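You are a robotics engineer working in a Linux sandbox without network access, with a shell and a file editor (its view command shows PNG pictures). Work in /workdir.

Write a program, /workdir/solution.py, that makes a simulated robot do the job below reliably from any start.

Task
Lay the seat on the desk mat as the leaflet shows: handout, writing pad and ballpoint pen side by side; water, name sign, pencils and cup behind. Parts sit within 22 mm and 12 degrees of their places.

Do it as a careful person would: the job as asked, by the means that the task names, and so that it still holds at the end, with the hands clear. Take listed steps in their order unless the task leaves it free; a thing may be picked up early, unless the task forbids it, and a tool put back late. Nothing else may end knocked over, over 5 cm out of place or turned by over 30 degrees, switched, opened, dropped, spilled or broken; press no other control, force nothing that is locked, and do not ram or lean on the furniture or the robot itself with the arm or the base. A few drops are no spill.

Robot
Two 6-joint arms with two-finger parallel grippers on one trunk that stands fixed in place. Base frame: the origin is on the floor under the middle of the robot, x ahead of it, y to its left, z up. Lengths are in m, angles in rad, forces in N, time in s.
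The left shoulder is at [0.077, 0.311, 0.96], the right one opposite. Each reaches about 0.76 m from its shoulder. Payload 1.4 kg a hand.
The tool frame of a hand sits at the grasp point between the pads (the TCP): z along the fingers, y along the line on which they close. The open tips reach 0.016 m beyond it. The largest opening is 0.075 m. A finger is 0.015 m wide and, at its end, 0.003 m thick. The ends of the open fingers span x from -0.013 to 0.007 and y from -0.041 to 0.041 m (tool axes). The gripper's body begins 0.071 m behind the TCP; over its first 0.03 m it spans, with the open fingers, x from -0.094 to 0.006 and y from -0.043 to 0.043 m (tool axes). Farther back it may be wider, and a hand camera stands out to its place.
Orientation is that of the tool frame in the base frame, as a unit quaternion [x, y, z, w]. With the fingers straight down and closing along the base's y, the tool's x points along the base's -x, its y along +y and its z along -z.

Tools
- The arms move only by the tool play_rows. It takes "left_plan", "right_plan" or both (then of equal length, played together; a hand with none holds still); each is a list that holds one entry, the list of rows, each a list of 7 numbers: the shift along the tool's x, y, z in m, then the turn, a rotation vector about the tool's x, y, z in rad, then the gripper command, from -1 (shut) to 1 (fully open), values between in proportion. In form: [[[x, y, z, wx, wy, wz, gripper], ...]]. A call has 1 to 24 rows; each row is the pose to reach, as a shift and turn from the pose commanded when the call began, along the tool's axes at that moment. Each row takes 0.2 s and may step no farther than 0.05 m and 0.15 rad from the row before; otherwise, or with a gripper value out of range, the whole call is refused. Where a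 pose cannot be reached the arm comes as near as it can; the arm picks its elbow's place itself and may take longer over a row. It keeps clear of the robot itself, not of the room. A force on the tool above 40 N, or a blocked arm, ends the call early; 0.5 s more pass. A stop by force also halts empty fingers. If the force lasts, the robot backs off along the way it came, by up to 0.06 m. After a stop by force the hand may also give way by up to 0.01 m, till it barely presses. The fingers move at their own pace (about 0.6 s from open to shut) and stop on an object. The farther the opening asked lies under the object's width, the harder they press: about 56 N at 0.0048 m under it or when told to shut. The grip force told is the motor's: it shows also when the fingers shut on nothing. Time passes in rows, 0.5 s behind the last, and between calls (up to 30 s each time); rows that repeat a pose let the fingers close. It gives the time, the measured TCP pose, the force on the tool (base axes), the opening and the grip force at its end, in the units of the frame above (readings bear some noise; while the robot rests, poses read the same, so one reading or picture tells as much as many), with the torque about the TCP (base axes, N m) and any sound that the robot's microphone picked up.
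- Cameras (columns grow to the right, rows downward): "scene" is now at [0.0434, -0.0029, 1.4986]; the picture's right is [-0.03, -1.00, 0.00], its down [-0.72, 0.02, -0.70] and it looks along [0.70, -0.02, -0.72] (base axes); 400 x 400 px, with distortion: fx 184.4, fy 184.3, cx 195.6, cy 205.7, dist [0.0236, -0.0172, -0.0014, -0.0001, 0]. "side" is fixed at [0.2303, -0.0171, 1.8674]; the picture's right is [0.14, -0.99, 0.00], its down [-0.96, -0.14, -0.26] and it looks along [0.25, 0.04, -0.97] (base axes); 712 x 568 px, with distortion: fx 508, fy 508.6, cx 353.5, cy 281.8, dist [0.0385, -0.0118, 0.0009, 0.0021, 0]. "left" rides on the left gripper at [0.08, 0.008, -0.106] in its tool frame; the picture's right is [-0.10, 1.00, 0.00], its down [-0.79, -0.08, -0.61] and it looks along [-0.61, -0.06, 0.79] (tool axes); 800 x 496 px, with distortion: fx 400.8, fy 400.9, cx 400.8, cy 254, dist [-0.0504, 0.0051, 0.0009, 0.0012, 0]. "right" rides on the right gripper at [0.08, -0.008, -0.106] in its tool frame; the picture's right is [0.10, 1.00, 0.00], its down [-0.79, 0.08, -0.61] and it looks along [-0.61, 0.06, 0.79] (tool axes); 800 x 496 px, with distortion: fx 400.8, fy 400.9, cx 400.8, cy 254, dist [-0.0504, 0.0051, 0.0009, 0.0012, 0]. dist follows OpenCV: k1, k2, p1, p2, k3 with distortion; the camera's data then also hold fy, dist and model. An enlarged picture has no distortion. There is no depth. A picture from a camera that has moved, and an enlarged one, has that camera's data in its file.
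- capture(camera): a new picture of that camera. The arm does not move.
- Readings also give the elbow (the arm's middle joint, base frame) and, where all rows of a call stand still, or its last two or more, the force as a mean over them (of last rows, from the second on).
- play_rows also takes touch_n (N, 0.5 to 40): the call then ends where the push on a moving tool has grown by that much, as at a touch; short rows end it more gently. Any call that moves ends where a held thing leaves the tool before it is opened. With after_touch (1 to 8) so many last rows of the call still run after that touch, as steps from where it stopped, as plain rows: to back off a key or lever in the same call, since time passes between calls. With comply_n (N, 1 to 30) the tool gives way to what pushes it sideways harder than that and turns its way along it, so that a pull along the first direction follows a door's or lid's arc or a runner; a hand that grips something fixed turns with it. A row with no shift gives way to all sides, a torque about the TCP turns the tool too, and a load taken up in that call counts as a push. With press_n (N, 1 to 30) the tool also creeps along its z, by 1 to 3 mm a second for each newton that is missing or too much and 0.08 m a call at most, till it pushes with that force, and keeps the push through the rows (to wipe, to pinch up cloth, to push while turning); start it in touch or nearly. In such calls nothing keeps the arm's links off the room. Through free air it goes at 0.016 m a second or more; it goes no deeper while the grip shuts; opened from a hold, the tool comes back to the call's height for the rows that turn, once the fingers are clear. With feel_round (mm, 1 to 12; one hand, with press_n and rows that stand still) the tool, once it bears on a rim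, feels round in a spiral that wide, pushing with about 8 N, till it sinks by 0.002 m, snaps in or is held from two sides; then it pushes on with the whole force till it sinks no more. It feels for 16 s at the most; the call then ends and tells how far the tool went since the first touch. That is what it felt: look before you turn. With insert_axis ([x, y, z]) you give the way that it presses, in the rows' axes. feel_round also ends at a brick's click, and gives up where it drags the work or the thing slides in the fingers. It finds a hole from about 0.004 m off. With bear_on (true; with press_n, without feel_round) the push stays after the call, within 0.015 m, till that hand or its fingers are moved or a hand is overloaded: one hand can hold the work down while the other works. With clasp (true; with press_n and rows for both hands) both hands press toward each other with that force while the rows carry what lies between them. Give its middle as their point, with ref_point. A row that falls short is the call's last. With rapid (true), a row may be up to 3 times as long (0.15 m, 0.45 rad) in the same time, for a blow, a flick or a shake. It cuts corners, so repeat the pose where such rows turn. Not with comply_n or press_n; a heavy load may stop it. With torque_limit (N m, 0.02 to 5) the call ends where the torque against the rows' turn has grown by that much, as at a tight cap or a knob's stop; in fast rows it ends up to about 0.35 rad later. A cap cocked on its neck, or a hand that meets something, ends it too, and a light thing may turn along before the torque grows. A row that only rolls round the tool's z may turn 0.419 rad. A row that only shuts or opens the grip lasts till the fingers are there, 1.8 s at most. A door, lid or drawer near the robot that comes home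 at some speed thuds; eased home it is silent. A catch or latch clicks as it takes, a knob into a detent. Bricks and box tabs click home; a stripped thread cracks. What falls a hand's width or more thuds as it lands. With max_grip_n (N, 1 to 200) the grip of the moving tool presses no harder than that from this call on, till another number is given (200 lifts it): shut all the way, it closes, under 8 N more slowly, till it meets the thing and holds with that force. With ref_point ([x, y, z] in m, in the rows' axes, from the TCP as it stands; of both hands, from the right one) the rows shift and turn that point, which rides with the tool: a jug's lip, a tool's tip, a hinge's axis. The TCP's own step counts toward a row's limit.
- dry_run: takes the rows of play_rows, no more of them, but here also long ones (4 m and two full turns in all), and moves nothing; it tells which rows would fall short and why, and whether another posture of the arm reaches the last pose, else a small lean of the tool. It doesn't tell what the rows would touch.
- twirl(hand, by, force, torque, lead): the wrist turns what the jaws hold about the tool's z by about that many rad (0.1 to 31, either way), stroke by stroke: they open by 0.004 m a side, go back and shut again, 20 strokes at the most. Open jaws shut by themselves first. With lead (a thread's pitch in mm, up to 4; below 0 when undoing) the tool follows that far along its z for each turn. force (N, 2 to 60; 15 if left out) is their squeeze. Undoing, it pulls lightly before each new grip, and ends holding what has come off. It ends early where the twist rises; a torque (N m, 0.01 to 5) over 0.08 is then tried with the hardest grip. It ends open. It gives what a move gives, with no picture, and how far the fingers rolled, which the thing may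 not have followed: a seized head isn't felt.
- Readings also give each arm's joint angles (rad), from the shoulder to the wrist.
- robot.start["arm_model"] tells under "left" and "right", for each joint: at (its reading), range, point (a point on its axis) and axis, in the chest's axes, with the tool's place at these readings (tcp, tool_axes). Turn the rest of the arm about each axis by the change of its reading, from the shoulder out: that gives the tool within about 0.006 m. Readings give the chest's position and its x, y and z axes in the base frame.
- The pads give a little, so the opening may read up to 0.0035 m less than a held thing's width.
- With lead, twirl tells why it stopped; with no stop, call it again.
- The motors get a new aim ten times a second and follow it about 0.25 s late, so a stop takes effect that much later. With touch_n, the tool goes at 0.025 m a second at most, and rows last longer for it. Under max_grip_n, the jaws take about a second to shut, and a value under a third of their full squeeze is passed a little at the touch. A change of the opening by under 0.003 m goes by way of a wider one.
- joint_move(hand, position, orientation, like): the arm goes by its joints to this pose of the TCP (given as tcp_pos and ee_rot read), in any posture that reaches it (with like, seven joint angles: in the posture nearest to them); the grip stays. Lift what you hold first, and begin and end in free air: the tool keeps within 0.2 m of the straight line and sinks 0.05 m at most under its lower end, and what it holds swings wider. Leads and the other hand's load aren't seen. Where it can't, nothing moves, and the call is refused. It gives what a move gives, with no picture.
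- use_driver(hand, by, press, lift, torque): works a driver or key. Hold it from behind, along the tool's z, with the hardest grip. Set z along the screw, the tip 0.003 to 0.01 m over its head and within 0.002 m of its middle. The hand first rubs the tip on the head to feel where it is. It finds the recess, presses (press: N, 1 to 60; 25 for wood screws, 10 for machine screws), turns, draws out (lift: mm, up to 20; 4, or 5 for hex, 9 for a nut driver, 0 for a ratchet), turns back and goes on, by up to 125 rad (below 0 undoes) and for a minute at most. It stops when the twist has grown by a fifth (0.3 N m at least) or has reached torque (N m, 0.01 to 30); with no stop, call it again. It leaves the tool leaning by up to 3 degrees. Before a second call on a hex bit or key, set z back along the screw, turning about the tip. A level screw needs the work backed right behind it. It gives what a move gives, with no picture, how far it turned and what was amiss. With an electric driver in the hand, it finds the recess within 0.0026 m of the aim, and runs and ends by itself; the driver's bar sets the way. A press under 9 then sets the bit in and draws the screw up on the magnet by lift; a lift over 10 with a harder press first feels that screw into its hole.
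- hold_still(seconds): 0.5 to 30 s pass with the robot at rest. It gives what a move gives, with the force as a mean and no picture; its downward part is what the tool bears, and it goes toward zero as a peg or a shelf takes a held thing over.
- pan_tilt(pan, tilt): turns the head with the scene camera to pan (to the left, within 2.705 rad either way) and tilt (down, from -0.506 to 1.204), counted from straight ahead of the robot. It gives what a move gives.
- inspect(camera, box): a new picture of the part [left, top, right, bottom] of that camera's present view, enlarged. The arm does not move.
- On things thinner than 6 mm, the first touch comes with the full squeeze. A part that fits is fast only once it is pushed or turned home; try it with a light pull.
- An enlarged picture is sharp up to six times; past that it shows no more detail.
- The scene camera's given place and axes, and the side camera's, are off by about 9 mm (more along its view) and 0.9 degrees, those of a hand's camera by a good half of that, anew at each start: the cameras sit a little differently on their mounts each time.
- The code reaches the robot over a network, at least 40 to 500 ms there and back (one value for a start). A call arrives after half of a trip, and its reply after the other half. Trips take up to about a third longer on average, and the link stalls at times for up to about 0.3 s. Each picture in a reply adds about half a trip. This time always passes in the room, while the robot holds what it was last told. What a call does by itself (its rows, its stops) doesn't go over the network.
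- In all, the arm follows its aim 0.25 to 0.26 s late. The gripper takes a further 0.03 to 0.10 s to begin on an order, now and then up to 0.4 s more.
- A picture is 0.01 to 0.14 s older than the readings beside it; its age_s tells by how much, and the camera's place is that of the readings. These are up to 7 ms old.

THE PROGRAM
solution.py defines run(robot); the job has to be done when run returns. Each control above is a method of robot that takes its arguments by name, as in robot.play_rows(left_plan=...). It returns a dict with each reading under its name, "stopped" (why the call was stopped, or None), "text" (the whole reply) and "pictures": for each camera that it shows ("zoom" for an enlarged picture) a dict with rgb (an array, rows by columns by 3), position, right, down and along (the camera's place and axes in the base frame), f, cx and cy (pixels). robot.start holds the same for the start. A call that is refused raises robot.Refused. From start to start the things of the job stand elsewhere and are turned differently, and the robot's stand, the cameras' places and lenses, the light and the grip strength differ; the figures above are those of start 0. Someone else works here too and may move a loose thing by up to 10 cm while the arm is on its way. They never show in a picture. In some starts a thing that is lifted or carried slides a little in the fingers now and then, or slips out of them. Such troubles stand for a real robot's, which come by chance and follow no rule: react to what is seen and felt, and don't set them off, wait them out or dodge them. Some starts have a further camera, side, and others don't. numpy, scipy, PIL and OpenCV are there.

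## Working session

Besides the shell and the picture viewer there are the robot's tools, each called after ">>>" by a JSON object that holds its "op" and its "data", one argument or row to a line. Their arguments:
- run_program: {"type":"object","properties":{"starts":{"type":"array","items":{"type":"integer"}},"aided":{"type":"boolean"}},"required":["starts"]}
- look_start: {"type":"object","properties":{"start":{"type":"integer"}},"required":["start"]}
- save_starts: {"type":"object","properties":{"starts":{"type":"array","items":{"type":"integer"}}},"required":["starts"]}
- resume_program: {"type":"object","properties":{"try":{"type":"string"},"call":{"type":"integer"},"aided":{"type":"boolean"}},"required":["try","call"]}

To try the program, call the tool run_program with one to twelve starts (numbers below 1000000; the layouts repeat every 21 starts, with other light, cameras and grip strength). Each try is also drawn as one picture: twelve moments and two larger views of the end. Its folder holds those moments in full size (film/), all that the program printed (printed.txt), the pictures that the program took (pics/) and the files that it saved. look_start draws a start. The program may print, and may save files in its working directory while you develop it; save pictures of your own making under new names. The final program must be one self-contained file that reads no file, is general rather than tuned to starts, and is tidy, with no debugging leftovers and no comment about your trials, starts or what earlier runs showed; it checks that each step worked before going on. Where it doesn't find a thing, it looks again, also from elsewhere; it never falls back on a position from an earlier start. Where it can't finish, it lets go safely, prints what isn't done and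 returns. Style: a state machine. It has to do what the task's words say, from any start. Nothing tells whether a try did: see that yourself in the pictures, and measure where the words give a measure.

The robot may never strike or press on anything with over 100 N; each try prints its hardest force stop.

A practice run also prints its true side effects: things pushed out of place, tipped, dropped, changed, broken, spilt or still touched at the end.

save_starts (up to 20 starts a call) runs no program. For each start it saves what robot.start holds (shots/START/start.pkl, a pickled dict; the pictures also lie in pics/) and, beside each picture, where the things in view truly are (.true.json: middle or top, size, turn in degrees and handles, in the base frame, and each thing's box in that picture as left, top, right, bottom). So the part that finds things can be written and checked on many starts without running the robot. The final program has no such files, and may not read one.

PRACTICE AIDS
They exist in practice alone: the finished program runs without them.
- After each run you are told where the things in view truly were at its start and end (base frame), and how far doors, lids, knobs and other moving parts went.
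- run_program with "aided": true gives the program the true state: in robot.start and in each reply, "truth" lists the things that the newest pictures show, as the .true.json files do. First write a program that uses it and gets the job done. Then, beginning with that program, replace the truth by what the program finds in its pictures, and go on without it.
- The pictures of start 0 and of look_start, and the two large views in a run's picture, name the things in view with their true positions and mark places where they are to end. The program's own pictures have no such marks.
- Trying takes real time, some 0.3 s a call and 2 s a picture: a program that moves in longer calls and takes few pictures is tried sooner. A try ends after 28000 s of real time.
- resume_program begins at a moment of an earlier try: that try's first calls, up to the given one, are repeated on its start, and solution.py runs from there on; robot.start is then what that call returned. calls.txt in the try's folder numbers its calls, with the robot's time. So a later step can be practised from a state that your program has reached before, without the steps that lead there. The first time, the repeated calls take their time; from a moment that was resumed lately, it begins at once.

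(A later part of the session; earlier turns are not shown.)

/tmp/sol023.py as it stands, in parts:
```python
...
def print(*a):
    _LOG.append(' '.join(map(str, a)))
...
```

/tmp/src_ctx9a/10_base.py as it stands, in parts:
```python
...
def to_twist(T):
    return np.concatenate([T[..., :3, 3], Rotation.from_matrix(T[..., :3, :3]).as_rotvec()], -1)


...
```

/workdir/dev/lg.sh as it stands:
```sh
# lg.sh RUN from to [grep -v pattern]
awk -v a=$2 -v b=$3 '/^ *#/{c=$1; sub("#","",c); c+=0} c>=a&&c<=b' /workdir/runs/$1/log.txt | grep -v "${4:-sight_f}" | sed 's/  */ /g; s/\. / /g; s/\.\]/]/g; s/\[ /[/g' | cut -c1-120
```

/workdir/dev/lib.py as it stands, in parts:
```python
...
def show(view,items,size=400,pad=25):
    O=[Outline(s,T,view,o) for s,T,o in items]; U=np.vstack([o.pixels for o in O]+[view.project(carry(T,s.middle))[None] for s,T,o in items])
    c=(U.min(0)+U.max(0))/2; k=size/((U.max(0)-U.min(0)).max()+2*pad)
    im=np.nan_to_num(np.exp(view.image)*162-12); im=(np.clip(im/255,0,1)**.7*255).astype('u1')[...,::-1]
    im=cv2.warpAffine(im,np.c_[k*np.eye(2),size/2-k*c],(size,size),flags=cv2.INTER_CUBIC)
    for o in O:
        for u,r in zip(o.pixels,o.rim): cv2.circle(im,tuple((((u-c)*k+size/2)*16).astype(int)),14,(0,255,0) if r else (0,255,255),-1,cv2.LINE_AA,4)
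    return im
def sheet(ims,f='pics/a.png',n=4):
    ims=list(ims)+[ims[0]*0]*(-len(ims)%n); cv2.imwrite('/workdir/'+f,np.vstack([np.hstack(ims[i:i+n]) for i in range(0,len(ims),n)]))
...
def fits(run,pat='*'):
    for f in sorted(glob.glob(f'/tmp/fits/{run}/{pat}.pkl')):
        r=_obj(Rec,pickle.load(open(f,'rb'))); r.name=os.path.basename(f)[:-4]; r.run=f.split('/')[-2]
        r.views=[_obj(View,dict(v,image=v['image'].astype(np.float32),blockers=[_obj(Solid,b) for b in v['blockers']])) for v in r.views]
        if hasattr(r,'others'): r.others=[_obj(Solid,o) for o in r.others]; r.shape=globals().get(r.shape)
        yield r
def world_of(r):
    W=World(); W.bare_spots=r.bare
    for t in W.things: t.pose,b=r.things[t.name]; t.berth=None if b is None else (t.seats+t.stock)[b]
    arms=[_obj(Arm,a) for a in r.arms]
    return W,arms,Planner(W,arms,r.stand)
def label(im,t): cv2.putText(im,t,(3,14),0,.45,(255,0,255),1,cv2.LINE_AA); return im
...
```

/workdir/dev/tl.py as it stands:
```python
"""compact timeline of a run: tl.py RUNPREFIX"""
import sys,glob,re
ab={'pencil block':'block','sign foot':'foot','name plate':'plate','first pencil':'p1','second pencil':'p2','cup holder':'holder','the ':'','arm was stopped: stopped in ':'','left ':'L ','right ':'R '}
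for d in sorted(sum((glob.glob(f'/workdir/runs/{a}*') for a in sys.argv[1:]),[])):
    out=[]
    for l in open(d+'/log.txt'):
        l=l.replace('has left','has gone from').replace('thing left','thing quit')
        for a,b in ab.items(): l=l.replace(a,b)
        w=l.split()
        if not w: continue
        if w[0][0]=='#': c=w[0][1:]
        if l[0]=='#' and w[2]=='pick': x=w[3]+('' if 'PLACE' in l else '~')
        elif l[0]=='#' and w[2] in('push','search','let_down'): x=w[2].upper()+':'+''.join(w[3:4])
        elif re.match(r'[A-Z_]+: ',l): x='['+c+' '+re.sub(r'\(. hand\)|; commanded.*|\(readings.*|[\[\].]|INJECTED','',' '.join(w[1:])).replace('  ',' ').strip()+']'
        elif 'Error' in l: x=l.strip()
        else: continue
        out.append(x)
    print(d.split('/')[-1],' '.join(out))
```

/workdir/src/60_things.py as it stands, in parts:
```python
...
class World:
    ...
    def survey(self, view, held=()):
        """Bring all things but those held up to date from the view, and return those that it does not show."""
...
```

>>> {"op": "run_program", "data": {
  "starts": [230,231,232,233,234,235,236,237,238,239,240,241]
}}

```text
start 230: the program ran to its end; ended at 819 s after 514 calls; force stops 0; side effects: none; picture: runs/034_start230/film.png
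truly, at the start (base frame, m): handout booklet middle [0.448, -0.235, 0.832], turned 96.0 degrees; blank writing pad middle [0.448, -0.28, 0.832], turned 99.0 degrees; ballpoint pen middle [0.584, 0.371, 0.77], turned 90.0 degrees; sign foot middle [0.529, 0.227, 0.765], turned -118.0 degrees; name plate middle [0.448, -0.325, 0.798], turned 0.0 degrees; sealed water bottle middle [0.514, -0.477, 0.817], turned 21.0 degrees; pencil block middle [0.354, -0.175, 0.77], turned 19.0 degrees; pencil middle [0.356, -0.385, 0.831], turned -90.0 degrees; pencil middle [0.392, -0.385, 0.831], turned -90.0 degrees; cup holder middle [0.393, 0.243, 0.771], turned 169.0 degrees; guest cup middle [0.38, 0.33, 0.793], turned -90.0 degrees; serving board middle [0.505, 0.33, 0.758], turned -90.0 degrees; paper sorter middle [0.448, -0.315, 0.771], turned -90.0 degrees
truly, at the end (base frame, m): handout booklet middle [0.466, 0.137, 0.755], turned -90.0 degrees; blank writing pad middle [0.467, -0.035, 0.756], turned -90.0 degrees; ballpoint pen middle [0.464, -0.145, 0.76], turned 90.0 degrees; sign foot middle [0.621, 0.084, 0.764], turned 94.0 degrees; name plate middle [0.618, 0.085, 0.801], turned 94.0 degrees; sealed water bottle middle [0.621, 0.197, 0.82], turned 66.0 degrees; pencil block middle [0.624, -0.046, 0.77], turned 90.0 degrees; pencil middle [0.623, -0.032, 0.832], turned 15.0 degrees; pencil middle [0.624, -0.06, 0.832], turned -46.0 degrees; cup holder middle [0.623, -0.136, 0.771], turned -91.0 degrees; guest cup middle [0.624, -0.123, 0.795], turned -137.0 degrees; paper sorter middle [0.448, -0.315, 0.771], turned -90.0 degrees
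truly, parts that move: head chair seat turns from 0 (shut) to 90 (open) degrees: 0 at the start, 0 to 0 on the way, 0 at the end
0 setbacks; The seat is laid.

start 231: the program ran to its end; ended at 987 s after 599 calls; force stops 0; side effects: none; picture: runs/034_start231/film.png
truly, at the start (base frame, m): handout booklet middle [0.514, -0.186, 0.832], turned 94.0 degrees; blank writing pad middle [0.512, -0.231, 0.832], turned 97.0 degrees; ballpoint pen middle [0.642, 0.435, 0.77], turned 93.0 degrees; sign foot middle [0.564, 0.235, 0.764], turned 90.0 degrees; name plate middle [0.511, -0.276, 0.798], turned -2.0 degrees; sealed water bottle middle [0.511, -0.446, 0.817], turned 98.0 degrees; pencil block middle [0.5, -0.063, 0.77], turned -33.0 degrees; pencil middle [0.416, -0.333, 0.831], turned -92.0 degrees; pencil middle [0.452, -0.334, 0.831], turned -92.0 degrees; cup holder middle [0.477, 0.127, 0.771], turned 113.0 degrees; guest cup middle [0.389, 0.383, 0.792], turned -102.0 degrees; paper sorter middle [0.511, -0.266, 0.771], turned -92.0 degrees; serving board middle [0.565, 0.389, 0.758], turned -87.0 degrees
truly, at the end (base frame, m): handout booklet middle [0.515, 0.188, 0.755], turned -90.0 degrees; blank writing pad middle [0.518, 0.014, 0.756], turned -90.0 degrees; ballpoint pen middle [0.515, -0.097, 0.76], turned 90.0 degrees; sign foot middle [0.676, 0.133, 0.764], turned 90.0 degrees; name plate middle [0.675, 0.131, 0.801], turned 90.0 degrees; sealed water bottle middle [0.669, 0.252, 0.82], turned 158.0 degrees; pencil block middle [0.674, 0.003, 0.77], turned -90.0 degrees; pencil middle [0.677, -0.008, 0.832], turned -15.0 degrees; pencil middle [0.674, 0.017, 0.832], turned -45.0 degrees; cup holder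 middle [0.659, -0.089, 0.771], turned -89.0 degrees; guest cup middle [0.659, -0.076, 0.795], turned 159.0 degrees
truly, parts that move: head chair seat turns from 0 (shut) to 90 (open) degrees: 0 at the start, 0 to 0 on the way, 0 at the end
0 setbacks; The seat is laid.

start 232: the program ran to its end; ended at 860 s after 577 calls; force stops 0; side effects: none; picture: runs/034_start232/film.png
truly, at the start (base frame, m): handout booklet middle [0.386, -0.246, 0.832], turned 102.0 degrees; blank writing pad middle [0.39, -0.291, 0.832], turned 104.0 degrees; ballpoint pen middle [0.553, 0.38, 0.77], turned 92.0 degrees; sign foot middle [0.51, 0.249, 0.763], turned -177.0 degrees; name plate middle [0.395, -0.336, 0.798], turned 6.0 degrees; sealed water bottle middle [0.564, -0.115, 0.82], turned -5.0 degrees; pencil block middle [0.457, -0.119, 0.77], turned -91.0 degrees; pencil middle [0.309, -0.405, 0.831], turned -84.0 degrees; pencil middle [0.345, -0.401, 0.831], turned -84.0 degrees; cup holder middle [0.502, 0.164, 0.771], turned -86.0 degrees; guest cup middle [0.298, 0.354, 0.792], turned 169.0 degrees; paper sorter middle [0.394, -0.326, 0.771], turned -84.0 degrees; serving board middle [0.475, 0.337, 0.758], turned -88.0 degrees
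truly, at the end (base frame, m): handout booklet middle [0.418, 0.139, 0.755], turned -90.0 degrees; blank writing pad middle [0.415, -0.036, 0.756], turned -90.0 degrees; ballpoint pen middle [0.415, -0.152, 0.76], turned 90.0 degrees; sign foot middle [0.575, 0.08, 0.764], turned 90.0 degrees; name plate middle [0.572, 0.081, 0.801], turned 90.0 degrees; sealed water bottle middle [0.568, 0.201, 0.82], turned 25.0 degrees; pencil block middle [0.576, -0.046, 0.77], turned 90.0 degrees; pencil middle [0.577, -0.059, 0.832], turned -45.0 degrees; pencil middle [0.576, -0.031, 0.832], turned 29.0 degrees; cup holder middle [0.574, -0.136, 0.771], turned -93.0 degrees; guest cup middle [0.572, -0.124, 0.795], turned 85.0 degrees; paper sorter middle [0.394, -0.326, 0.771], turned -85.0 degrees
truly, parts that move: head chair seat turns from 0 (shut) to 90 (open) degrees: 0 at the start, 0 to 0 on the way, 0 at the end
0 setbacks; The seat is laid.

start 233: the program ran to its end; ended at 1106 s after 640 calls; force stops 0; side effects: none; picture: runs/034_start233/film.png
truly, at the start (base frame, m): handout booklet middle [0.501, -0.286, 0.832], turned 90.0 degrees; blank writing pad middle [0.496, -0.331, 0.832], turned 93.0 degrees; ballpoint pen middle [0.636, 0.334, 0.77], turned 96.0 degrees; sign foot middle [0.52, 0.037, 0.764], turned 95.0 degrees; name plate middle [0.492, -0.376, 0.798], turned -6.0 degrees; sealed water bottle middle [0.703, -0.262, 0.818], turned -118.0 degrees; pencil block middle [0.384, -0.164, 0.769], turned 107.0 degrees; pencil middle [0.394, -0.425, 0.831], turned -96.0 degrees; pencil middle [0.429, -0.429, 0.831], turned -96.0 degrees; cup holder middle [0.618, 0.014, 0.771], turned 114.0 degrees; guest cup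 middle [0.416, 0.293, 0.793], turned 130.0 degrees; paper sorter middle [0.493, -0.366, 0.771], turned -96.0 degrees; serving board middle [0.561, 0.285, 0.758], turned -84.0 degrees
truly, at the end (base frame, m): handout booklet middle [0.518, 0.087, 0.755], turned -91.0 degrees; blank writing pad middle [0.517, -0.086, 0.756], turned -91.0 degrees; ballpoint pen middle [0.519, -0.199, 0.76], turned 90.0 degrees; sign foot middle [0.677, 0.031, 0.764], turned 90.0 degrees; name plate middle [0.676, 0.042, 0.801], turned 90.0 degrees; sealed water bottle middle [0.676, 0.15, 0.82], turned -73.0 degrees; pencil block middle [0.668, -0.093, 0.77], turned 90.0 degrees; pencil middle [0.668, -0.08, 0.832], turned -134.0 degrees; pencil middle [0.672, -0.104, 0.832], turned 16.0 degrees; cup holder middle [0.667, -0.193, 0.771], turned -88.0 degrees; guest cup middle [0.665, -0.178, 0.795], turned 92.0 degrees
truly, parts that move: head chair seat turns from 0 (shut) to 90 (open) degrees: 0 at the start, 0 to 0 on the way, 0 at the end
0 setbacks; The seat is laid.

start 234: the program ran to its end; ended at 1066 s after 602 calls; force stops 0; side effects: none; picture: runs/034_start234/film.png
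truly, at the start (base frame, m): handout booklet middle [0.462, -0.238, 0.832], turned 98.0 degrees; blank writing pad middle [0.463, -0.283, 0.832], turned 100.0 degrees; ballpoint pen middle [0.582, 0.38, 0.77], turned 86.0 degrees; sign foot middle [0.486, 0.034, 0.764], turned -77.0 degrees; name plate middle [0.464, -0.328, 0.798], turned 1.0 degrees; sealed water bottle middle [0.663, -0.143, 0.82], turned -173.0 degrees; pencil block middle [0.346, -0.146, 0.77], turned -157.0 degrees; pencil middle [0.373, -0.39, 0.831], turned -89.0 degrees; pencil middle [0.409, -0.389, 0.831], turned -89.0 degrees; cup holder middle [0.671, 0.054, 0.771], turned -127.0 degrees; guest cup middle [0.389, 0.38, 0.793], turned -166.0 degrees; desk mat middle [0.505, 0.025, 0.751], turned -90.0 degrees; paper sorter middle [0.464, -0.318, 0.771], turned -89.0 degrees; serving board middle [0.5, 0.345, 0.758], turned -94.0 degrees
truly, at the end (base frame, m): handout booklet middle [0.468, 0.138, 0.755], turned -90.0 degrees; blank writing pad middle [0.467, -0.031, 0.756], turned -90.0 degrees; ballpoint pen middle [0.468, -0.146, 0.76], turned 90.0 degrees; sign foot middle [0.625, 0.081, 0.764], turned -90.0 degrees; name plate middle [0.624, 0.083, 0.801], turned 90.0 degrees; sealed water bottle middle [0.622, 0.202, 0.82], turned -158.0 degrees; pencil block middle [0.609, -0.05, 0.77], turned 90.0 degrees; pencil middle [0.609, -0.064, 0.832], turned 45.0 degrees; pencil middle [0.608, -0.035, 0.832], turned 30.0 degrees; cup holder middle [0.624, -0.138, 0.771], turned -91.0 degrees; guest cup middle [0.623, -0.124, 0.795], turned -125.0 degrees
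truly, parts that move: head chair seat turns from 0 (shut) to 90 (open) degrees: 0 at the start, 0 to 0 on the way, 0 at the end
1 setbacks; The seat is laid.

start 235: the program ran to its end; ended at 1152 s after 763 calls; force stops 0; side effects: none; picture: runs/034_start235/film.png
truly, at the start (base frame, m): handout booklet middle [0.34, -0.328, 0.832], turned 87.0 degrees; blank writing pad middle [0.337, -0.375, 0.832], turned 96.0 degrees; ballpoint pen middle [0.491, 0.269, 0.77], turned 91.0 degrees; sign foot middle [0.457, 0.325, 0.761], turned -11.0 degrees; name plate middle [0.335, -0.42, 0.798], turned -3.0 degrees; sealed water bottle middle [0.506, -0.324, 0.818], turned -15.0 degrees; pencil block middle [0.341, -0.579, 0.767], turned 25.0 degrees; pencil middle [0.24, -0.475, 0.831], turned -93.0 degrees; pencil middle [0.276, -0.477, 0.831], turned -93.0 degrees; cup holder middle [0.55, -0.009, 0.771], turned 97.0 degrees; guest cup middle [0.328, 0.233, 0.793], turned 171.0 degrees; serving board middle [0.412, 0.227, 0.758], turned -89.0 degrees; paper sorter middle [0.336, -0.41, 0.771], turned -93.0 degrees
truly, at the end (base frame, m): handout booklet middle [0.366, 0.038, 0.755], turned -91.0 degrees; blank writing pad middle [0.366, -0.137, 0.756], turned -90.0 degrees; ballpoint pen middle [0.365, -0.239, 0.759], turned -89.0 degrees; sign foot middle [0.526, -0.018, 0.764], turned -90.0 degrees; name plate middle [0.526, -0.017, 0.801], turned 90.0 degrees; sealed water bottle middle [0.518, 0.098, 0.82], turned 30.0 degrees; pencil block middle [0.523, -0.142, 0.77], turned -90.0 degrees; pencil middle [0.523, -0.157, 0.832], turned -89.0 degrees; pencil middle [0.523, -0.129, 0.832], turned -120.0 degrees; cup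 holder middle [0.52, -0.232, 0.771], turned -90.0 degrees; guest cup middle [0.518, -0.218, 0.795], turned 159.0 degrees; paper sorter middle [0.336, -0.408, 0.771], turned -93.0 degrees
truly, parts that move: head chair seat turns from 0 (shut) to 90 (open) degrees: 0 at the start, 0 to 0 on the way, 0 at the end
7 setbacks; The seat is laid.

start 236: the program ran to its end; ended at 941 s after 604 calls; force stops 0; side effects: none; picture: runs/034_start236/film.png
truly, at the start (base frame, m): handout booklet middle [0.434, -0.262, 0.832], turned 99.0 degrees; blank writing pad middle [0.436, -0.307, 0.832], turned 101.0 degrees; ballpoint pen middle [0.59, 0.388, 0.77], turned 91.0 degrees; sign foot middle [0.478, -0.001, 0.764], turned -74.0 degrees; name plate middle [0.437, -0.352, 0.798], turned 2.0 degrees; sealed water bottle middle [0.58, -0.331, 0.818], turned 103.0 degrees; pencil block middle [0.528, -0.158, 0.77], turned 82.0 degrees; pencil middle [0.348, -0.415, 0.831], turned -88.0 degrees; pencil middle [0.384, -0.414, 0.831], turned -88.0 degrees; cup holder middle [0.642, 0.201, 0.771], turned -28.0 degrees; guest cup middle [0.42, 0.332, 0.793], turned -146.0 degrees; paper sorter middle [0.437, -0.342, 0.771], turned -88.0 degrees; serving board middle [0.511, 0.347, 0.758], turned -89.0 degrees
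truly, at the end (base frame, m): handout booklet middle [0.467, 0.139, 0.755], turned -90.0 degrees; blank writing pad middle [0.468, -0.033, 0.756], turned -90.0 degrees; ballpoint pen middle [0.468, -0.146, 0.76], turned 90.0 degrees; sign foot middle [0.625, 0.082, 0.764], turned -90.0 degrees; name plate middle [0.623, 0.083, 0.801], turned 90.0 degrees; sealed water bottle middle [0.619, 0.197, 0.82], turned 104.0 degrees; pencil block middle [0.614, -0.048, 0.77], turned 94.0 degrees; pencil middle [0.615, -0.063, 0.832], turned 4.0 degrees; pencil middle [0.613, -0.034, 0.832], turned -116.0 degrees; cup holder middle [0.625, -0.136, 0.771], turned -89.0 degrees; guest cup middle [0.624, -0.121, 0.795], turned -176.0 degrees; paper sorter middle [0.437, -0.342, 0.771], turned -88.0 degrees
truly, parts that move: head chair seat turns from 0 (shut) to 90 (open) degrees: 0 at the start, 0 to 0 on the way, 0 at the end
1 setbacks; The seat is laid.

start 237: the program ran to its end; ended at 1336 s after 836 calls; force stops 0; side effects: none; picture: runs/034_start237/film.png
truly, at the start (base frame, m): handout booklet middle [0.441, -0.262, 0.832], turned 103.0 degrees; blank writing pad middle [0.446, -0.307, 0.832], turned 105.0 degrees; ballpoint pen middle [0.566, 0.367, 0.77], turned 90.0 degrees; sign foot middle [0.424, 0.035, 0.764], turned 99.0 degrees; name plate middle [0.451, -0.352, 0.798], turned 6.0 degrees; sealed water bottle middle [0.416, -0.164, 0.82], turned 92.0 degrees; pencil block middle [0.598, -0.089, 0.77], turned -37.0 degrees; pencil middle [0.366, -0.422, 0.831], turned -84.0 degrees; pencil middle [0.402, -0.418, 0.831], turned -84.0 degrees; cup holder middle [0.532, 0.046, 0.771], turned 30.0 degrees; guest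 cup middle [0.384, 0.328, 0.793], turned -105.0 degrees; serving board middle [0.486, 0.326, 0.758], turned -90.0 degrees; paper sorter middle [0.45, -0.342, 0.771], turned -84.0 degrees
truly, at the end (base frame, m): handout booklet middle [0.467, 0.162, 0.755], turned -90.0 degrees; blank writing pad middle [0.465, -0.035, 0.756], turned -88.0 degrees; ballpoint pen middle [0.455, -0.145, 0.76], turned 90.0 degrees; sign foot middle [0.617, 0.081, 0.764], turned 96.0 degrees; name plate middle [0.617, 0.089, 0.801], turned 96.0 degrees; sealed water bottle middle [0.621, 0.202, 0.82], turned 93.0 degrees; pencil block middle [0.617, -0.047, 0.77], turned -90.0 degrees; pencil middle [0.618, -0.033, 0.832], turned -30.0 degrees; pencil middle [0.617, -0.06, 0.832], turned 16.0 degrees; cup holder middle [0.624, -0.138, 0.771], turned -92.0 degrees; guest cup middle [0.622, -0.125, 0.795], turned -120.0 degrees
truly, parts that move: head chair seat turns from 0 (shut) to 90 (open) degrees: 0 at the start, 0 to 0 on the way, 0 at the end
1 setbacks; Not done: handout.

start 238: the program ran to its end; ended at 901 s after 559 calls; force stops 0; side effects: none; picture: runs/034_start238/film.png
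truly, at the start (base frame, m): handout booklet middle [0.387, -0.186, 0.832], turned 99.0 degrees; blank writing pad middle [0.386, -0.231, 0.832], turned 98.0 degrees; ballpoint pen middle [0.534, 0.421, 0.77], turned 90.0 degrees; sign foot middle [0.57, 0.327, 0.766], turned 81.0 degrees; name plate middle [0.385, -0.276, 0.798], turned -1.0 degrees; sealed water bottle middle [0.548, -0.461, 0.776], turned -151.0 degrees; pencil block middle [0.652, -0.146, 0.767], turned 158.0 degrees; pencil middle [0.292, -0.335, 0.831], turned -91.0 degrees; pencil middle [0.328, -0.335, 0.831], turned -91.0 degrees; cup holder middle [0.487, 0.15, 0.771], turned 126.0 degrees; guest cup middle [0.313, 0.398, 0.793], turned -86.0 degrees; paper sorter middle [0.385, -0.266, 0.771], turned -91.0 degrees; serving board middle [0.455, 0.38, 0.758], turned -90.0 degrees
truly, at the end (base frame, m): handout booklet middle [0.417, 0.189, 0.755], turned -90.0 degrees; blank writing pad middle [0.416, 0.014, 0.756], turned -90.0 degrees; ballpoint pen middle [0.414, -0.103, 0.76], turned 90.0 degrees; sign foot middle [0.575, 0.128, 0.764], turned -90.0 degrees; name plate middle [0.574, 0.129, 0.801], turned 90.0 degrees; sealed water bottle middle [0.575, 0.253, 0.82], turned 132.0 degrees; pencil block middle [0.577, 0.003, 0.77], turned -90.0 degrees; pencil middle [0.576, -0.011, 0.832], turned -31.0 degrees; pencil middle [0.578, 0.017, 0.832], turned -45.0 degrees; cup holder middle [0.573, -0.086, 0.771], turned -90.0 degrees; guest cup middle [0.573, -0.075, 0.795], turned -40.0 degrees; serving board middle [0.455, 0.38, 0.758], turned -90.0 degrees; paper sorter middle [0.386, -0.265, 0.771], turned -91.0 degrees
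truly, parts that move: head chair seat turns from 0 (shut) to 90 (open) degrees: 0 at the start, 0 to 0 on the way, 0 at the end
0 setbacks; The seat is laid.

start 239: the program ran to its end; ended at 974 s after 690 calls; force stops 0; side effects: none; picture: runs/034_start239/film.png
truly, at the start (base frame, m): handout booklet middle [0.397, -0.132, 0.832], turned 151.0 degrees; blank writing pad middle [0.398, -0.177, 0.832], turned 105.0 degrees; ballpoint pen middle [0.522, 0.484, 0.77], turned 90.0 degrees; sign foot middle [0.536, 0.122, 0.764], turned 55.0 degrees; name plate middle [0.4, -0.222, 0.798], turned 2.0 degrees; sealed water bottle middle [0.37, -0.489, 0.817], turned 64.0 degrees; pencil block middle [0.383, -0.339, 0.771], turned 86.0 degrees; pencil middle [0.31, -0.285, 0.831], turned -88.0 degrees; pencil middle [0.346, -0.284, 0.831], turned -88.0 degrees; cup holder middle [0.428, 0.256, 0.771], turned 20.0 degrees; guest cup middle [0.308, 0.462, 0.793], turned -43.0 degrees; serving board middle [0.442, 0.443, 0.758], turned -90.0 degrees; paper sorter middle [0.4, -0.212, 0.771], turned -88.0 degrees
truly, at the end (base frame, m): handout booklet middle [0.413, 0.243, 0.755], turned -91.0 degrees; blank writing pad middle [0.417, 0.066, 0.756], turned -90.0 degrees; ballpoint pen middle [0.414, -0.047, 0.76], turned 90.0 degrees; sign foot middle [0.574, 0.18, 0.764], turned -90.0 degrees; name plate middle [0.571, 0.18, 0.801], turned 90.0 degrees; sealed water bottle middle [0.569, 0.301, 0.82], turned 155.0 degrees; pencil block middle [0.575, 0.052, 0.77], turned -91.0 degrees; pencil middle [0.575, 0.037, 0.832], turned -44.0 degrees; pencil middle [0.576, 0.066, 0.832], turned -30.0 degrees; cup holder middle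 [0.576, -0.035, 0.771], turned -89.0 degrees; guest cup middle [0.577, -0.02, 0.795], turned -114.0 degrees; serving board middle [0.442, 0.443, 0.758], turned -90.0 degrees
truly, parts that move: head chair seat turns from 0 (shut) to 90 (open) degrees: 0 at the start, 0 to 0 on the way, 0 at the end
3 setbacks; The seat is laid.

start 240: the program ran to its end; ended at 963 s after 595 calls; force stops 0; side effects: none; picture: runs/034_start240/film.png
truly, at the start (base frame, m): handout booklet middle [0.494, -0.332, 0.832], turned 91.0 degrees; blank writing pad middle [0.489, -0.376, 0.832], turned 93.0 degrees; ballpoint pen middle [0.654, 0.281, 0.77], turned 88.0 degrees; sign foot middle [0.726, 0.173, 0.766], turned 61.0 degrees; name plate middle [0.485, -0.421, 0.798], turned -6.0 degrees; sealed water bottle middle [0.619, -0.245, 0.82], turned -107.0 degrees; pencil block middle [0.449, -0.244, 0.77], turned 18.0 degrees; pencil middle [0.387, -0.472, 0.831], turned -96.0 degrees; pencil middle [0.423, -0.475, 0.831], turned -96.0 degrees; cup holder middle [0.541, 0.044, 0.771], turned -45.0 degrees; guest cup middle [0.449, 0.247, 0.793], turned -92.0 degrees; paper sorter middle [0.486, -0.411, 0.771], turned -96.0 degrees; serving board middle [0.574, 0.243, 0.758], turned -92.0 degrees
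truly, at the end (base frame, m): handout booklet middle [0.518, 0.039, 0.755], turned -90.0 degrees; blank writing pad middle [0.519, -0.129, 0.756], turned -90.0 degrees; ballpoint pen middle [0.512, -0.247, 0.76], turned 90.0 degrees; sign foot middle [0.674, -0.018, 0.764], turned -90.0 degrees; name plate middle [0.671, -0.016, 0.801], turned 90.0 degrees; sealed water bottle middle [0.667, 0.091, 0.82], turned -77.0 degrees; pencil block middle [0.672, -0.147, 0.77], turned -88.0 degrees; pencil middle [0.676, -0.134, 0.832], turned -90.0 degrees; pencil middle [0.676, -0.157, 0.832], turned 13.0 degrees; cup holder middle [0.669, -0.24, 0.771], turned -89.0 degrees; guest cup middle [0.668, -0.225, 0.795], turned -152.0 degrees; paper sorter middle [0.486, -0.409, 0.771], turned -96.0 degrees
truly, parts that move: head chair seat turns from 0 (shut) to 90 (open) degrees: 0 at the start, 0 to 0 on the way, 0 at the end
0 setbacks; The seat is laid.

start 241: the program ran to its end; ended at 823 s after 557 calls; force stops 0; side effects: none; picture: runs/034_start241/film.png
truly, at the start (base frame, m): handout booklet middle [0.483, -0.181, 0.832], turned 96.0 degrees; blank writing pad middle [0.482, -0.226, 0.832], turned 98.0 degrees; ballpoint pen middle [0.623, 0.439, 0.77], turned 91.0 degrees; sign foot middle [0.721, 0.152, 0.764], turned 94.0 degrees; name plate middle [0.482, -0.271, 0.798], turned -1.0 degrees; sealed water bottle middle [0.742, -0.042, 0.818], turned 55.0 degrees; pencil block middle [0.433, -0.462, 0.767], turned 66.0 degrees; pencil middle [0.389, -0.33, 0.831], turned -91.0 degrees; pencil middle [0.425, -0.33, 0.831], turned -91.0 degrees; cup holder middle [0.404, 0.273, 0.771], turned 83.0 degrees; guest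 cup middle [0.419, 0.393, 0.793], turned -89.0 degrees; desk mat middle [0.555, 0.075, 0.751], turned -90.0 degrees; paper sorter middle [0.482, -0.261, 0.771], turned -91.0 degrees; serving board middle [0.544, 0.396, 0.758], turned -89.0 degrees
truly, at the end (base frame, m): handout booklet middle [0.518, 0.188, 0.755], turned -91.0 degrees; blank writing pad middle [0.517, 0.014, 0.756], turned -91.0 degrees; ballpoint pen middle [0.514, -0.099, 0.76], turned 90.0 degrees; sign foot middle [0.685, 0.134, 0.764], turned 93.0 degrees; name plate middle [0.685, 0.131, 0.801], turned 93.0 degrees; sealed water bottle middle [0.674, 0.253, 0.82], turned 100.0 degrees; pencil block middle [0.673, 0.007, 0.77], turned 91.0 degrees; pencil middle [0.675, -0.004, 0.832], turned -103.0 degrees; pencil middle [0.672, 0.022, 0.832], turned 16.0 degrees; cup holder middle [0.667, -0.086, 0.771], turned -91.0 degrees; guest cup middle [0.669, -0.072, 0.795], turned -165.0 degrees
truly, parts that move: head chair seat turns from 0 (shut) to 90 (open) degrees: 0 at the start, 0 to 0 on the way, 0 at the end
0 setbacks; The seat is laid.
```

```bash
cd /workdir; python dev/tl.py 034_start237 | cut -c1-220 | head -70; echo; python dev/tl.py 034_start235 | cut -c1-220 | head -70
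```

```text
034_start237 foot~ block~ holder~ handout bottle~ pad [240 R row 15 : held thing quit tool] PUSH:handout PUSH:handout PUSH:handout PUSH:handout PUSH:handout PUSH:handout PUSH:handout PUSH:handout PUSH:pad cup~ pen foot p

034_start235 [22 L hand's pictures of mat do not agree] [58 L hand's pictures of mat do not agree] [93 L hand's pictures of mat do not agree] [129 L hand's pictures of mat do not agree] [163 L hand's pictures of mat do n
```

```bash
cd /workdir && python dev/tl.py 034_start237 | fold -w 220; python dev/tl.py 034_start235 | fold -w 220; (python dev/rp.py 034_start237 > /tmp/o1 2>&1 & python dev/rp.py 034_start235 > /tmp/o2 2>&1; wait); tail -n 3 /tmp/o1 /tmp/o2
```

```text
034_start237 foot~ block~ holder~ handout bottle~ pad [240 R row 15 : held thing quit tool] PUSH:handout PUSH:handout PUSH:handout PUSH:handout PUSH:handout PUSH:handout PUSH:handout PUSH:handout PUSH:pad cup~ pen foot p
late~ plate bottle block p1 p2 holder~ holder cup
034_start235 [22 L hand's pictures of mat do not agree] [58 L hand's pictures of mat do not agree] [93 L hand's pictures of mat do not agree] [129 L hand's pictures of mat do not agree] [163 L hand's pictures of mat do n
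ot agree] [198 L hand's pictures of mat do not agree] [250 L hand's pictures of mat do not agree] SEARCH:plate handout pad pen~ pen holder~ foot plate bottle block p1 p2 holder cup
==> /tmp/o1 <==
034_start237 837 of 837 same

==> /tmp/o2 <==
034_start235 764 of 764 same
```

View /workdir/runs/034_start237/film.png

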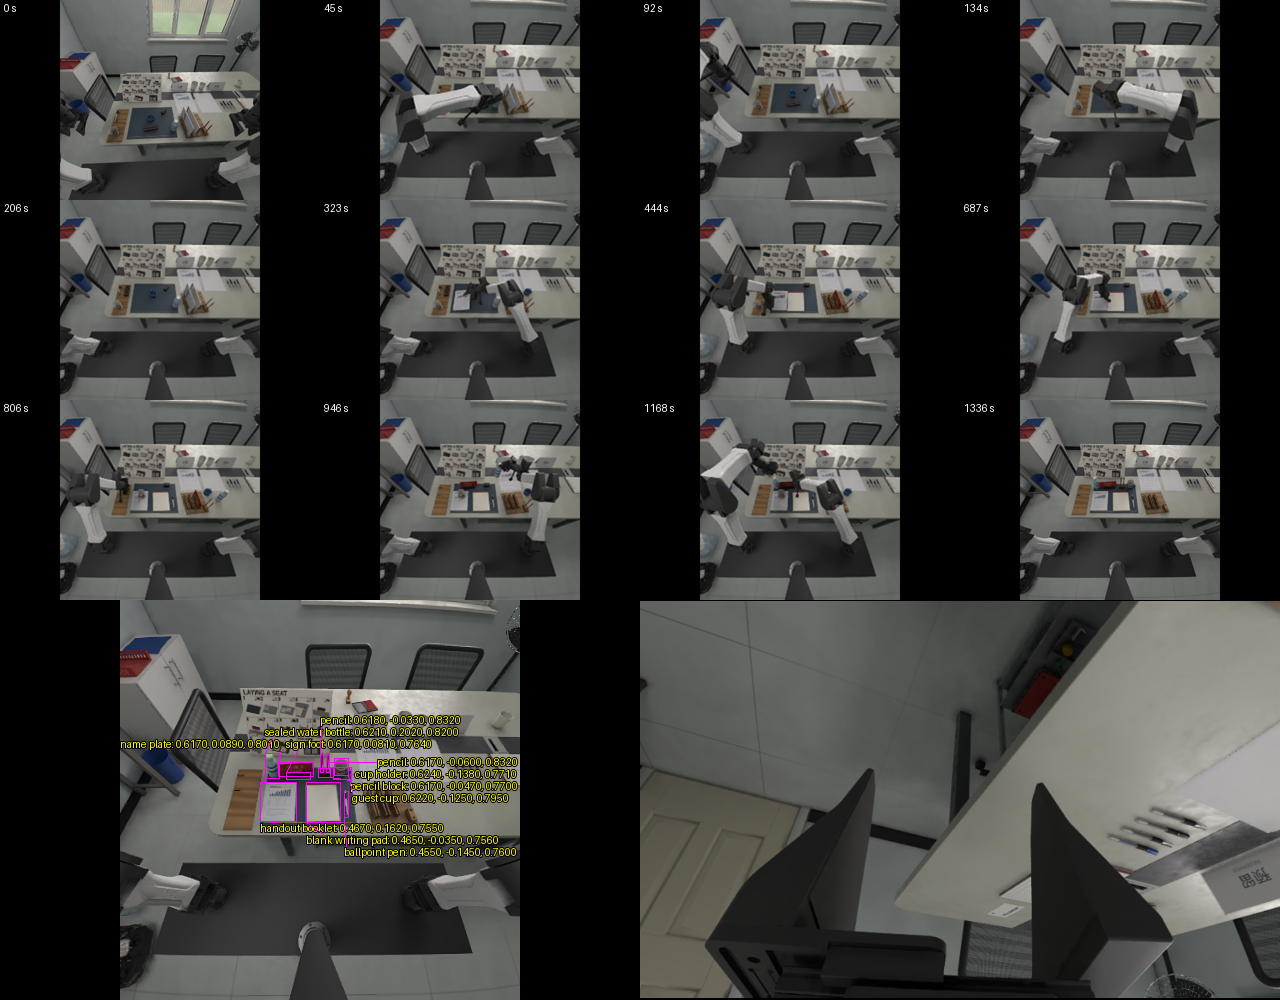

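```bash
cd /workdir && sh dev/lg.sh 034_start237 232 330 | cut -c1-200 | head -120
```

```text
#232 t380 choose off [-3 2 -0] False
#232 t380 pick pad right h6t10>h-0t65 PLACE [-59 -335 82]>[-40 -55 34]
 #235 sight PAD 93/93/47 0 -2 0 0 0 0
 #235 sight PAD 93/93/48 0 3 5 0 0 0
#240 t402 carry gap 5.9
CARRY: the right arm was stopped: stopped in row 15 (right hand): the held thing left the tool; the commanded pose is no
#241 t406 recover 
 #258 fit_freely PAD 35/70/100 0 -4 -7 9 0 -1
 #258 fit_freely PAD 38/70/100 0 1 1 2 0 0
 #258 fit_freely PAD 35/70/100 0 0 0 6 1 -1
 #258 fit_freely PAD 35/69/100 0 1 0 2 0 0
 #258 fit_freely PAD 86/94/100 0 0 2 0 0 0
 #258 fit_freely PAD 86/94/100 0 0 0 0 0 0
 #258 fit_freely PAD 86/94/100 0 0 0 0 0 0
 #258 fit_freely PAD 86/94/100 0 0 0 0 0 0
 #258 fit_freely PAD 35/83/100 0 0 5 -1 1 0
 #258 fit_freely PAD 48/84/100 -1 0 -1 0 1 0
 #258 fit_freely PAD 48/85/100 0 0 -1 0 0 0
 #258 fit_freely PAD 48/85/100 0 0 0 0 0 0
 #258 fit_freely PAD 19/93/51 2 2 -5 -4 -3 -1
 #258 fit_freely PAD 22/78/49 9 2 1 0 -1 0
 #258 fit_freely PAD 24/76/48 1 3 1 0 -1 -1
 #258 fit_freely PAD 25/78/47 4 3 1 0 1 -1
 #258 fit_freely PAD 35/76/100 0 0 32 -1 5 0
 #258 fit_freely PAD 35/75/100 0 0 0 0 0 0
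 #258 fit_freely PAD 34/75/100 0 -2 8 0 1 0
 #258 fit_freely PAD 33/75/100 0 1 0 0 0 0
 #258 fit_freely PAD 17/67/36 0 0 4 0 0 0
 #258 fit_freely PAD 19/65/34 4 1 0 0 0 0
 #258 fit_freely PAD 14/66/32 -1 0 -4 0 -1 0
 #258 fit_freely PAD 19/65/33 1 0 0 0 0 0
 #258 fit_freely PAD 57/41/62 0 0 -1 0 0 0
 #258 fit_freely PAD 59/41/62 0 0 0 0 0 0
 #258 fit_freely PAD 58/41/62 0 0 0 0 0 0
 #258 fit_freely PAD 62/41/61 0 0 0 0 0 0
 #258 fit_freely PAD 46/93/100 1 -1 2 -1 1 0
 #258 fit_freely PAD 42/93/100 0 -3 0 3 0 0
 #258 fit_freely PAD 47/94/100 1 -1 17 6 2 0
 #258 fit_freely PAD 46/94/100 0 -2 1 0 0 0
 #258 fit_freely PAD 47/55/70 0 0 -8 0 0 -1
 #258 fit_freely PAD 45/56/64 -7 1 -1 0 0 0
 #258 fit_freely PAD 42/56/55 0 0 -11 0 -6 -1
 #258 fit_freely PAD 39/53/51 3 1 0 1 1 -3
 #258 fit_freely PAD 51/93/100 0 2 -7 16 0 0
 #258 fit_freely PAD 67/93/100 0 4 2 5 1 0
 #258 fit_freely PAD 85/93/100 0 1 7 2 1 0
 #258 fit_freely PAD 85/93/100 0 0 0 0 0 0
 #258 fit_freely PAD 47/85/100 0 0 -2 6 2 0
 #258 fit_freely PAD 45/85/100 0 -1 3 2 1 0
 #258 fit_freely PAD 48/86/100 0 0 11 0 1 0
 #258 fit_freely PAD 46/85/100 0 -2 1 3 0 0
 #258 fit_freely PAD 21/52/82 0 0 4 6 -2 0
 #258 fit_freely PAD 23/53/81 0 1 1 2 0 2
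 #258 fit_freely PAD 24/55/91 0 1 16 2 0 0
 #258 fit_freely PAD 26/56/91 1 2 2 1 1 2
 #258 fit_freely PAD 45/67/47 0 1 4 -3 1 0
 #258 fit_freely PAD 47/65/46 0 2 0 -2 -2 -1
 #258 fit_freely PAD 47/66/44 0 1 0 -3 1 0
 #258 fit_freely PAD 48/63/42 1 3 1 -1 0 0
 #258 fit_freely HANDOUT 76/82/69 0 0 -1 1 0 0
 #258 fit_freely HANDOUT 77/82/69 0 0 -1 0 0 0
 #258 fit_freely HANDOUT 78/82/69 0 0 -1 0 0 0
 #258 fit_freely HANDOUT 78/82/69 0 0 -1 0 0 0
 #258 fit_freely HANDOUT 35/80/91 -1 1 0 -6 -1 0
 #258 fit_freely HANDOUT 33/79/89 -2 0 0 0 -2 1
 #258 fit_freely HANDOUT 33/79/87 -1 0 5 1 -1 0
 #258 fit_freely HANDOUT 35/78/86 -1 0 0 0 -1 1
 #258 fit_freely HANDOUT 66/81/59 -1 0 0 1 1 -1
 #258 fit_freely HANDOUT 63/86/59 -1 0 2 0 1 0
 #258 fit_freely HANDOUT 61/88/59 0 0 1 0 0 0
 #258 fit_freely HANDOUT 61/89/60 0 0 0 0 0 0
 #258 fit_freely HANDOUT 64/89/84 -1 1 -20 1 -2 0
 #258 fit_freely HANDOUT 64/89/84 0 0 2 0 0 0
 #258 fit_freely HANDOUT 60/89/84 0 -1 -5 0 -1 0
 #258 fit_freely HANDOUT 66/89/83 0 -2 -3 1 0 0
 #258 fit_freely HANDOUT 65/90/76 1 0 4 0 -1 0
 #258 fit_freely HANDOUT 61/90/74 0 0 0 0 0 0
 #258 fit_freely HANDOUT 56/90/86 0 0 4 0 0 0
 #258 fit_freely HANDOUT 63/90/77 0 0 0 0 0 0
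 #258 fit_freely HANDOUT 61/85/90 0 -1 8 -1 0 0
 #258 fit_freely HANDOUT 59/85/90 0 0 -1 0 0 0
 #258 fit_freely HANDOUT 60/89/84 -1 1 -7 3 0 0
 #258 fit_freely HANDOUT 61/90/83 2 -8 -4 1 0 0
 #258 fit_freely HANDOUT 60/89/79 2 -1 1 4 2 -1
 #258 fit_freely HANDOUT 58/89/82 0 0 0 0 0 0
 #258 fit_freely HANDOUT 58/89/82 0 0 0 0 -1 0
 #258 fit_freely HANDOUT 60/89/80 0 0 0 0 0 0
 #258 fit_freely HANDOUT 44/91/100 0 0 -20 1 -1 0
 #258 fit_freely HANDOUT 43/91/100 0 1 0 0 0 0
 #258 fit_freely HANDOUT 44/91/100 0 1 -21 0 -1 0
 #258 fit_freely HANDOUT 44/91/100 0 0 0 0 0 0
 #258 fit_freely HANDOUT 37/88/100 0 0 8 -3 0 0
 #258 fit_freely HANDOUT 38/85/100 -3 -3 0 1 1 0
 #258 fit_freely HANDOUT 38/89/100 1 0 20 4 2 0
 #258 fit_freely HANDOUT 38/89/100 0 -1 0 2 0 0
 #258 fit_freely HANDOUT 63/80/96 -1 0 4 2 2 0
 #258 fit_freely HANDOUT 63/81/96 0 0 0 1 0 0
 #258 fit_freely HANDOUT 59/81/95 0 -1 -2 2 0 0
 #258 fit_freely HANDOUT 58/81/95 0 0 1 0 0 0
 #258 fit_freely HANDOUT 41/86/100 0 2 16 0 0 0
 #258 fit_freely HANDOUT 41/86/100 0 1 0 1 0 0
 #258 fit_freely HANDOUT 41/86/100 0 1 15 -1 0 0
 #258 fit_freely HANDOUT 46/88/100 -2 1 -1 1 2 0
 #258 fit_freely HANDOUT 52/90/100 0 0 -3 -3 0 0
 #258 fit_freely HANDOUT 62/92/100 -2 -1 1 1 2 0
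 #258 fit_freely HANDOUT 60/92/100 0 1 20 -1 1 0
 #258 fit_freely HANDOUT 60/92/100 0 2 -2 0 0 0
#258 t418 choose off [-2 50 -0] False
#258 t418 push handout left h-0t0 [-151 199 19]>[-137 197 19] from [-34.7 141.8 3 0 0 -0.5]
 #261 sight HANDOUT 81/88/63 0 -4 0 0 0 0
 #261 sight HANDOUT 95/88/64 2 -4 -3 0 0 0
 lag feel_floor -0.7 -0.6 0.8
 lag feel_floor -0.8 0.6 3.3
 lag feel_floor -1.5 -0.5 5.7
 lag feel_floor -1.5 -0.5 5.7
 #278 fit_freely PAD 86/94/100 0 0 2 0 0 0
 #278 fit_freely PAD 86/94/100 0 0 0 0 0 0
 #278 fit_freely PAD 86/94/100 0 0 0 0 0 0
 #278 fit_freely PAD 86/94/100 0 0 0 0 0 0
#278 t456 push handout left h-0t20 [80 179 20]>[56 177 20] from [-34.4 141.6 3 0 0 -0.6]
```

```bash
cd /workdir && sh dev/lg.sh 034_start235 0 100 | cut -c1-200 | head -70; cat dev/lg.sh; cat dev/g1.py
```

```text
#1 t0 set_up 
#22 t10 calibrate 
CALIBRATE: the left hand's pictures of the mat do not agree
#52 t73 recover 
#58 t85 calibrate 
CALIBRATE: the left hand's pictures of the mat do not agree
#88 t125 recover 
#93 t134 calibrate 
CALIBRATE: the left hand's pictures of the mat do not agree
# lg.sh RUN from to [grep -v pattern]
awk -v a=$2 -v b=$3 '/^ *#/{c=$1; sub("#","",c); c+=0} c>=a&&c<=b' /workdir/runs/$1/log.txt | grep -v "${4:-sight_f}" | sed 's/  */ /g; s/\. / /g; s/\.\]/]/g; s/\[ /[/g' | cut -c1-120
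import pickle,sys,numpy as np
np.set_printoptions(suppress=True,precision=1)
run,a,b,h=sys.argv[1],int(sys.argv[2]),int(sys.argv[3]),sys.argv[4]
L=pickle.load(open(f'runs/{run}/record.pkl','rb'))
for i in range(a,b):
    n,k,r=L[i]
    if isinstance(r,dict) and f'{h}_finger_gap' in r and (n!='play_rows' or f'{h}_plan' in k) and k.get('hand',h)==h:
        print(i,n[:4],r['time'],np.array(r[f'{h}_tcp_pos'])*1e3,'gap',round(r[f'{h}_finger_gap']*1e3,1),r[f'{h}_grasp_force'],r[f'{h}_contact_force'],(r['stopped'] or '')[-60:], r.get('sound',''))
```

```bash
cd /workdir && sh dev/lg.sh 034_start237 258 470 'fit_freely\|sight\|lag\|withdraw\|look' | head -30; grep -n "def \|^class " src/70_planner.py
```

```text
#258 t418 choose off [-2 50 -0] False
#258 t418 push handout left h-0t0 [-151 199 19]>[-137 197 19] from [-34.7 141.8 3 0 0 -0.5]
#278 t456 push handout left h-0t20 [80 179 20]>[56 177 20] from [-34.4 141.6 3 0 0 -0.6]
#299 t489 push handout left h-30t0 [-154 171 19]>[-138 161 19] from [-39.2 141 3 0 0 0.1]
#320 t518 push handout left h-30t0 [-155 185 19]>[-141 185 19] from [-38.1 140.4 3 0 0 0.2]
#339 t545 push handout left h-30t0 [-153 188 19]>[-135 181 19] from [-37.1 140.1 3 0 0 0.1]
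#360 t575 push handout left h-30t0 [-151 187 19]>[-138 182 19] from [-35.1 139.4 3 0 0 0.1]
#380 t603 push handout left h-0t20 [80 164 20]>[61 160 20] from [-33.8 139.2 3 0 0 0.1]
#402 t635 push handout left h-0t20 [79 165 20]>[60 163 20] from [-35.1 139.1 3 0 0 0.2]
#424 t667 push pad left h30t0 [-51 73 23]>[-48 14 23] from [-41.3 -12.5 3 0 0 0.1]
#445 t700 pick cup left h0t20>h-15t20 ASIDE [-121 303 5]>[-0 120 7]
#453 t721 carry gap 59.6
 #456 fit_held CUP 79/43/94 2 0 5 0 -1 0
#456 t725 set_down 
16:class Kind(Enum):
24:class Stop:
33:    def lift(self):
38:class Move:
50:    def release(self):
54:    def load(self):
58:    def is_gripped(self):
61:    def over_mouth(self, height):
65:    def room_needed(self):
71:class Push:
80:    def room_needed(self):
85:def supposing(thing, T):
92:def hand_room(*tools):
96:def leaning(T, pivot, angle):
101:def hovering(tools, distance=0.05):
105:def tipped_up(sheet_pose, angle):
110:def shedding(sheet_pose, tools):
120:def reach_cost(q):
125:def closeness_cost(gap, wanted=0.014):
129:def gaps_to(things, arm, tools, opening):
135:def blocking_cost(gaps):
139:class Planner:
142:    def __init__(self, world, arms, stand):
147:    def obstacles(self, arm, *without):
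150:    def pose_costs(self, arm, tools, opening, solids):
167:    def berth_stops(self, kind, thing, berths):
173:    def places(self, thing, loose):
184:    def foot_places(self, foot, loose):
209:    def meeting_points(self, thing):
215:    def free_spots(self, thing, earlier, keep_clear):
245:    def plan(self, thing, loose, earlier=(), keep_clear=(), hands=None, in_hand=False):
260:    def ease(self, thing, loose):
266:    def shut_in(self, move, loose):
278:    def under_sheets(self, sheet, to_do, loose):
287:    def next_step(self, to_do):
310:    def way_round(self, thing, loose):
320:    def best_push(self, thing, loose, opening, choices):
338:    def squaring_push(self, foot, loose):
353:    def turning_push(self, thing, loose):
371:    def sliding_push(self, sheet, loose):
404:    def viewpoints(self, arm, target, distances, lowest, off_centre):
417:    def watching_posts(self, arm, thing, berth):
433:class WaySearch:
439:    def __init__(self, planner, thing, stops, hands, loose, in_hand=False, aside=False):
454:    def slant_cost(self, poses, holds):
459:    def reach(self, arm, grips, poses):
466:    def stations(self, stop, grips, tools):
474:    def judge(self, stop, arm, grips):
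509:    def check(self, index):
514:    def layers(self):
528:    def best(self):
548:    def first_move(self, index, column):
```

```bash
cd /workdir && cat > dev/v8.py <<'P'
from lib import *
ims=[]
run=sys.argv[1]
for c in sys.argv[2:]:
  for r in fits('*'+run,c+'*survey'):
    W,arms,P=world_of(r); v=r.views[0]; W.survey(v)
    ims.append(label(show(v,[(h.shape,h.pose,[]) for h in W.parts[:2]],500),r.name)); print([ (to_twist(h.pose)*[1e3,1e3,1e3,57,57,57]).round(0) for h in W.parts[:2]])
sheet(ims,n=len(ims))
P
ls /tmp/fits/034_start237 | grep survey | tr '\n' ' '; python dev/v8.py 237 0258
```

```text
0022_001_survey.pkl 0095_004_survey.pkl 0122_008_survey.pkl 0150_012_survey.pkl 0177_016_survey.pkl 0205_020_survey.pkl 0232_024_survey.pkl 0258_027_survey.pkl 0278_130_survey.pkl 0299_137_survey.pkl 0320_144_survey.pkl 0339_151_survey.pkl 0360_158_survey.pkl 0380_165_survey.pkl 0402_172_survey.pkl 0424_179_survey.pkl 0445_186_survey.pkl 0472_194_survey.pkl 0500_202_survey.pkl 0527_210_survey.pkl 0576_230_survey.pkl 0605_238_survey.pkl 0632_246_survey.pkl 0689_280_survey.pkl 0744_314_survey.pkl 0770_322_survey.pkl 0796_330_survey.pkl 0837_346_survey.pkl [array([-35., 142.,   3.,   0.,   0.,  -1.]), array([-42., -12.,   3.,   0.,   0.,   0.])]
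```

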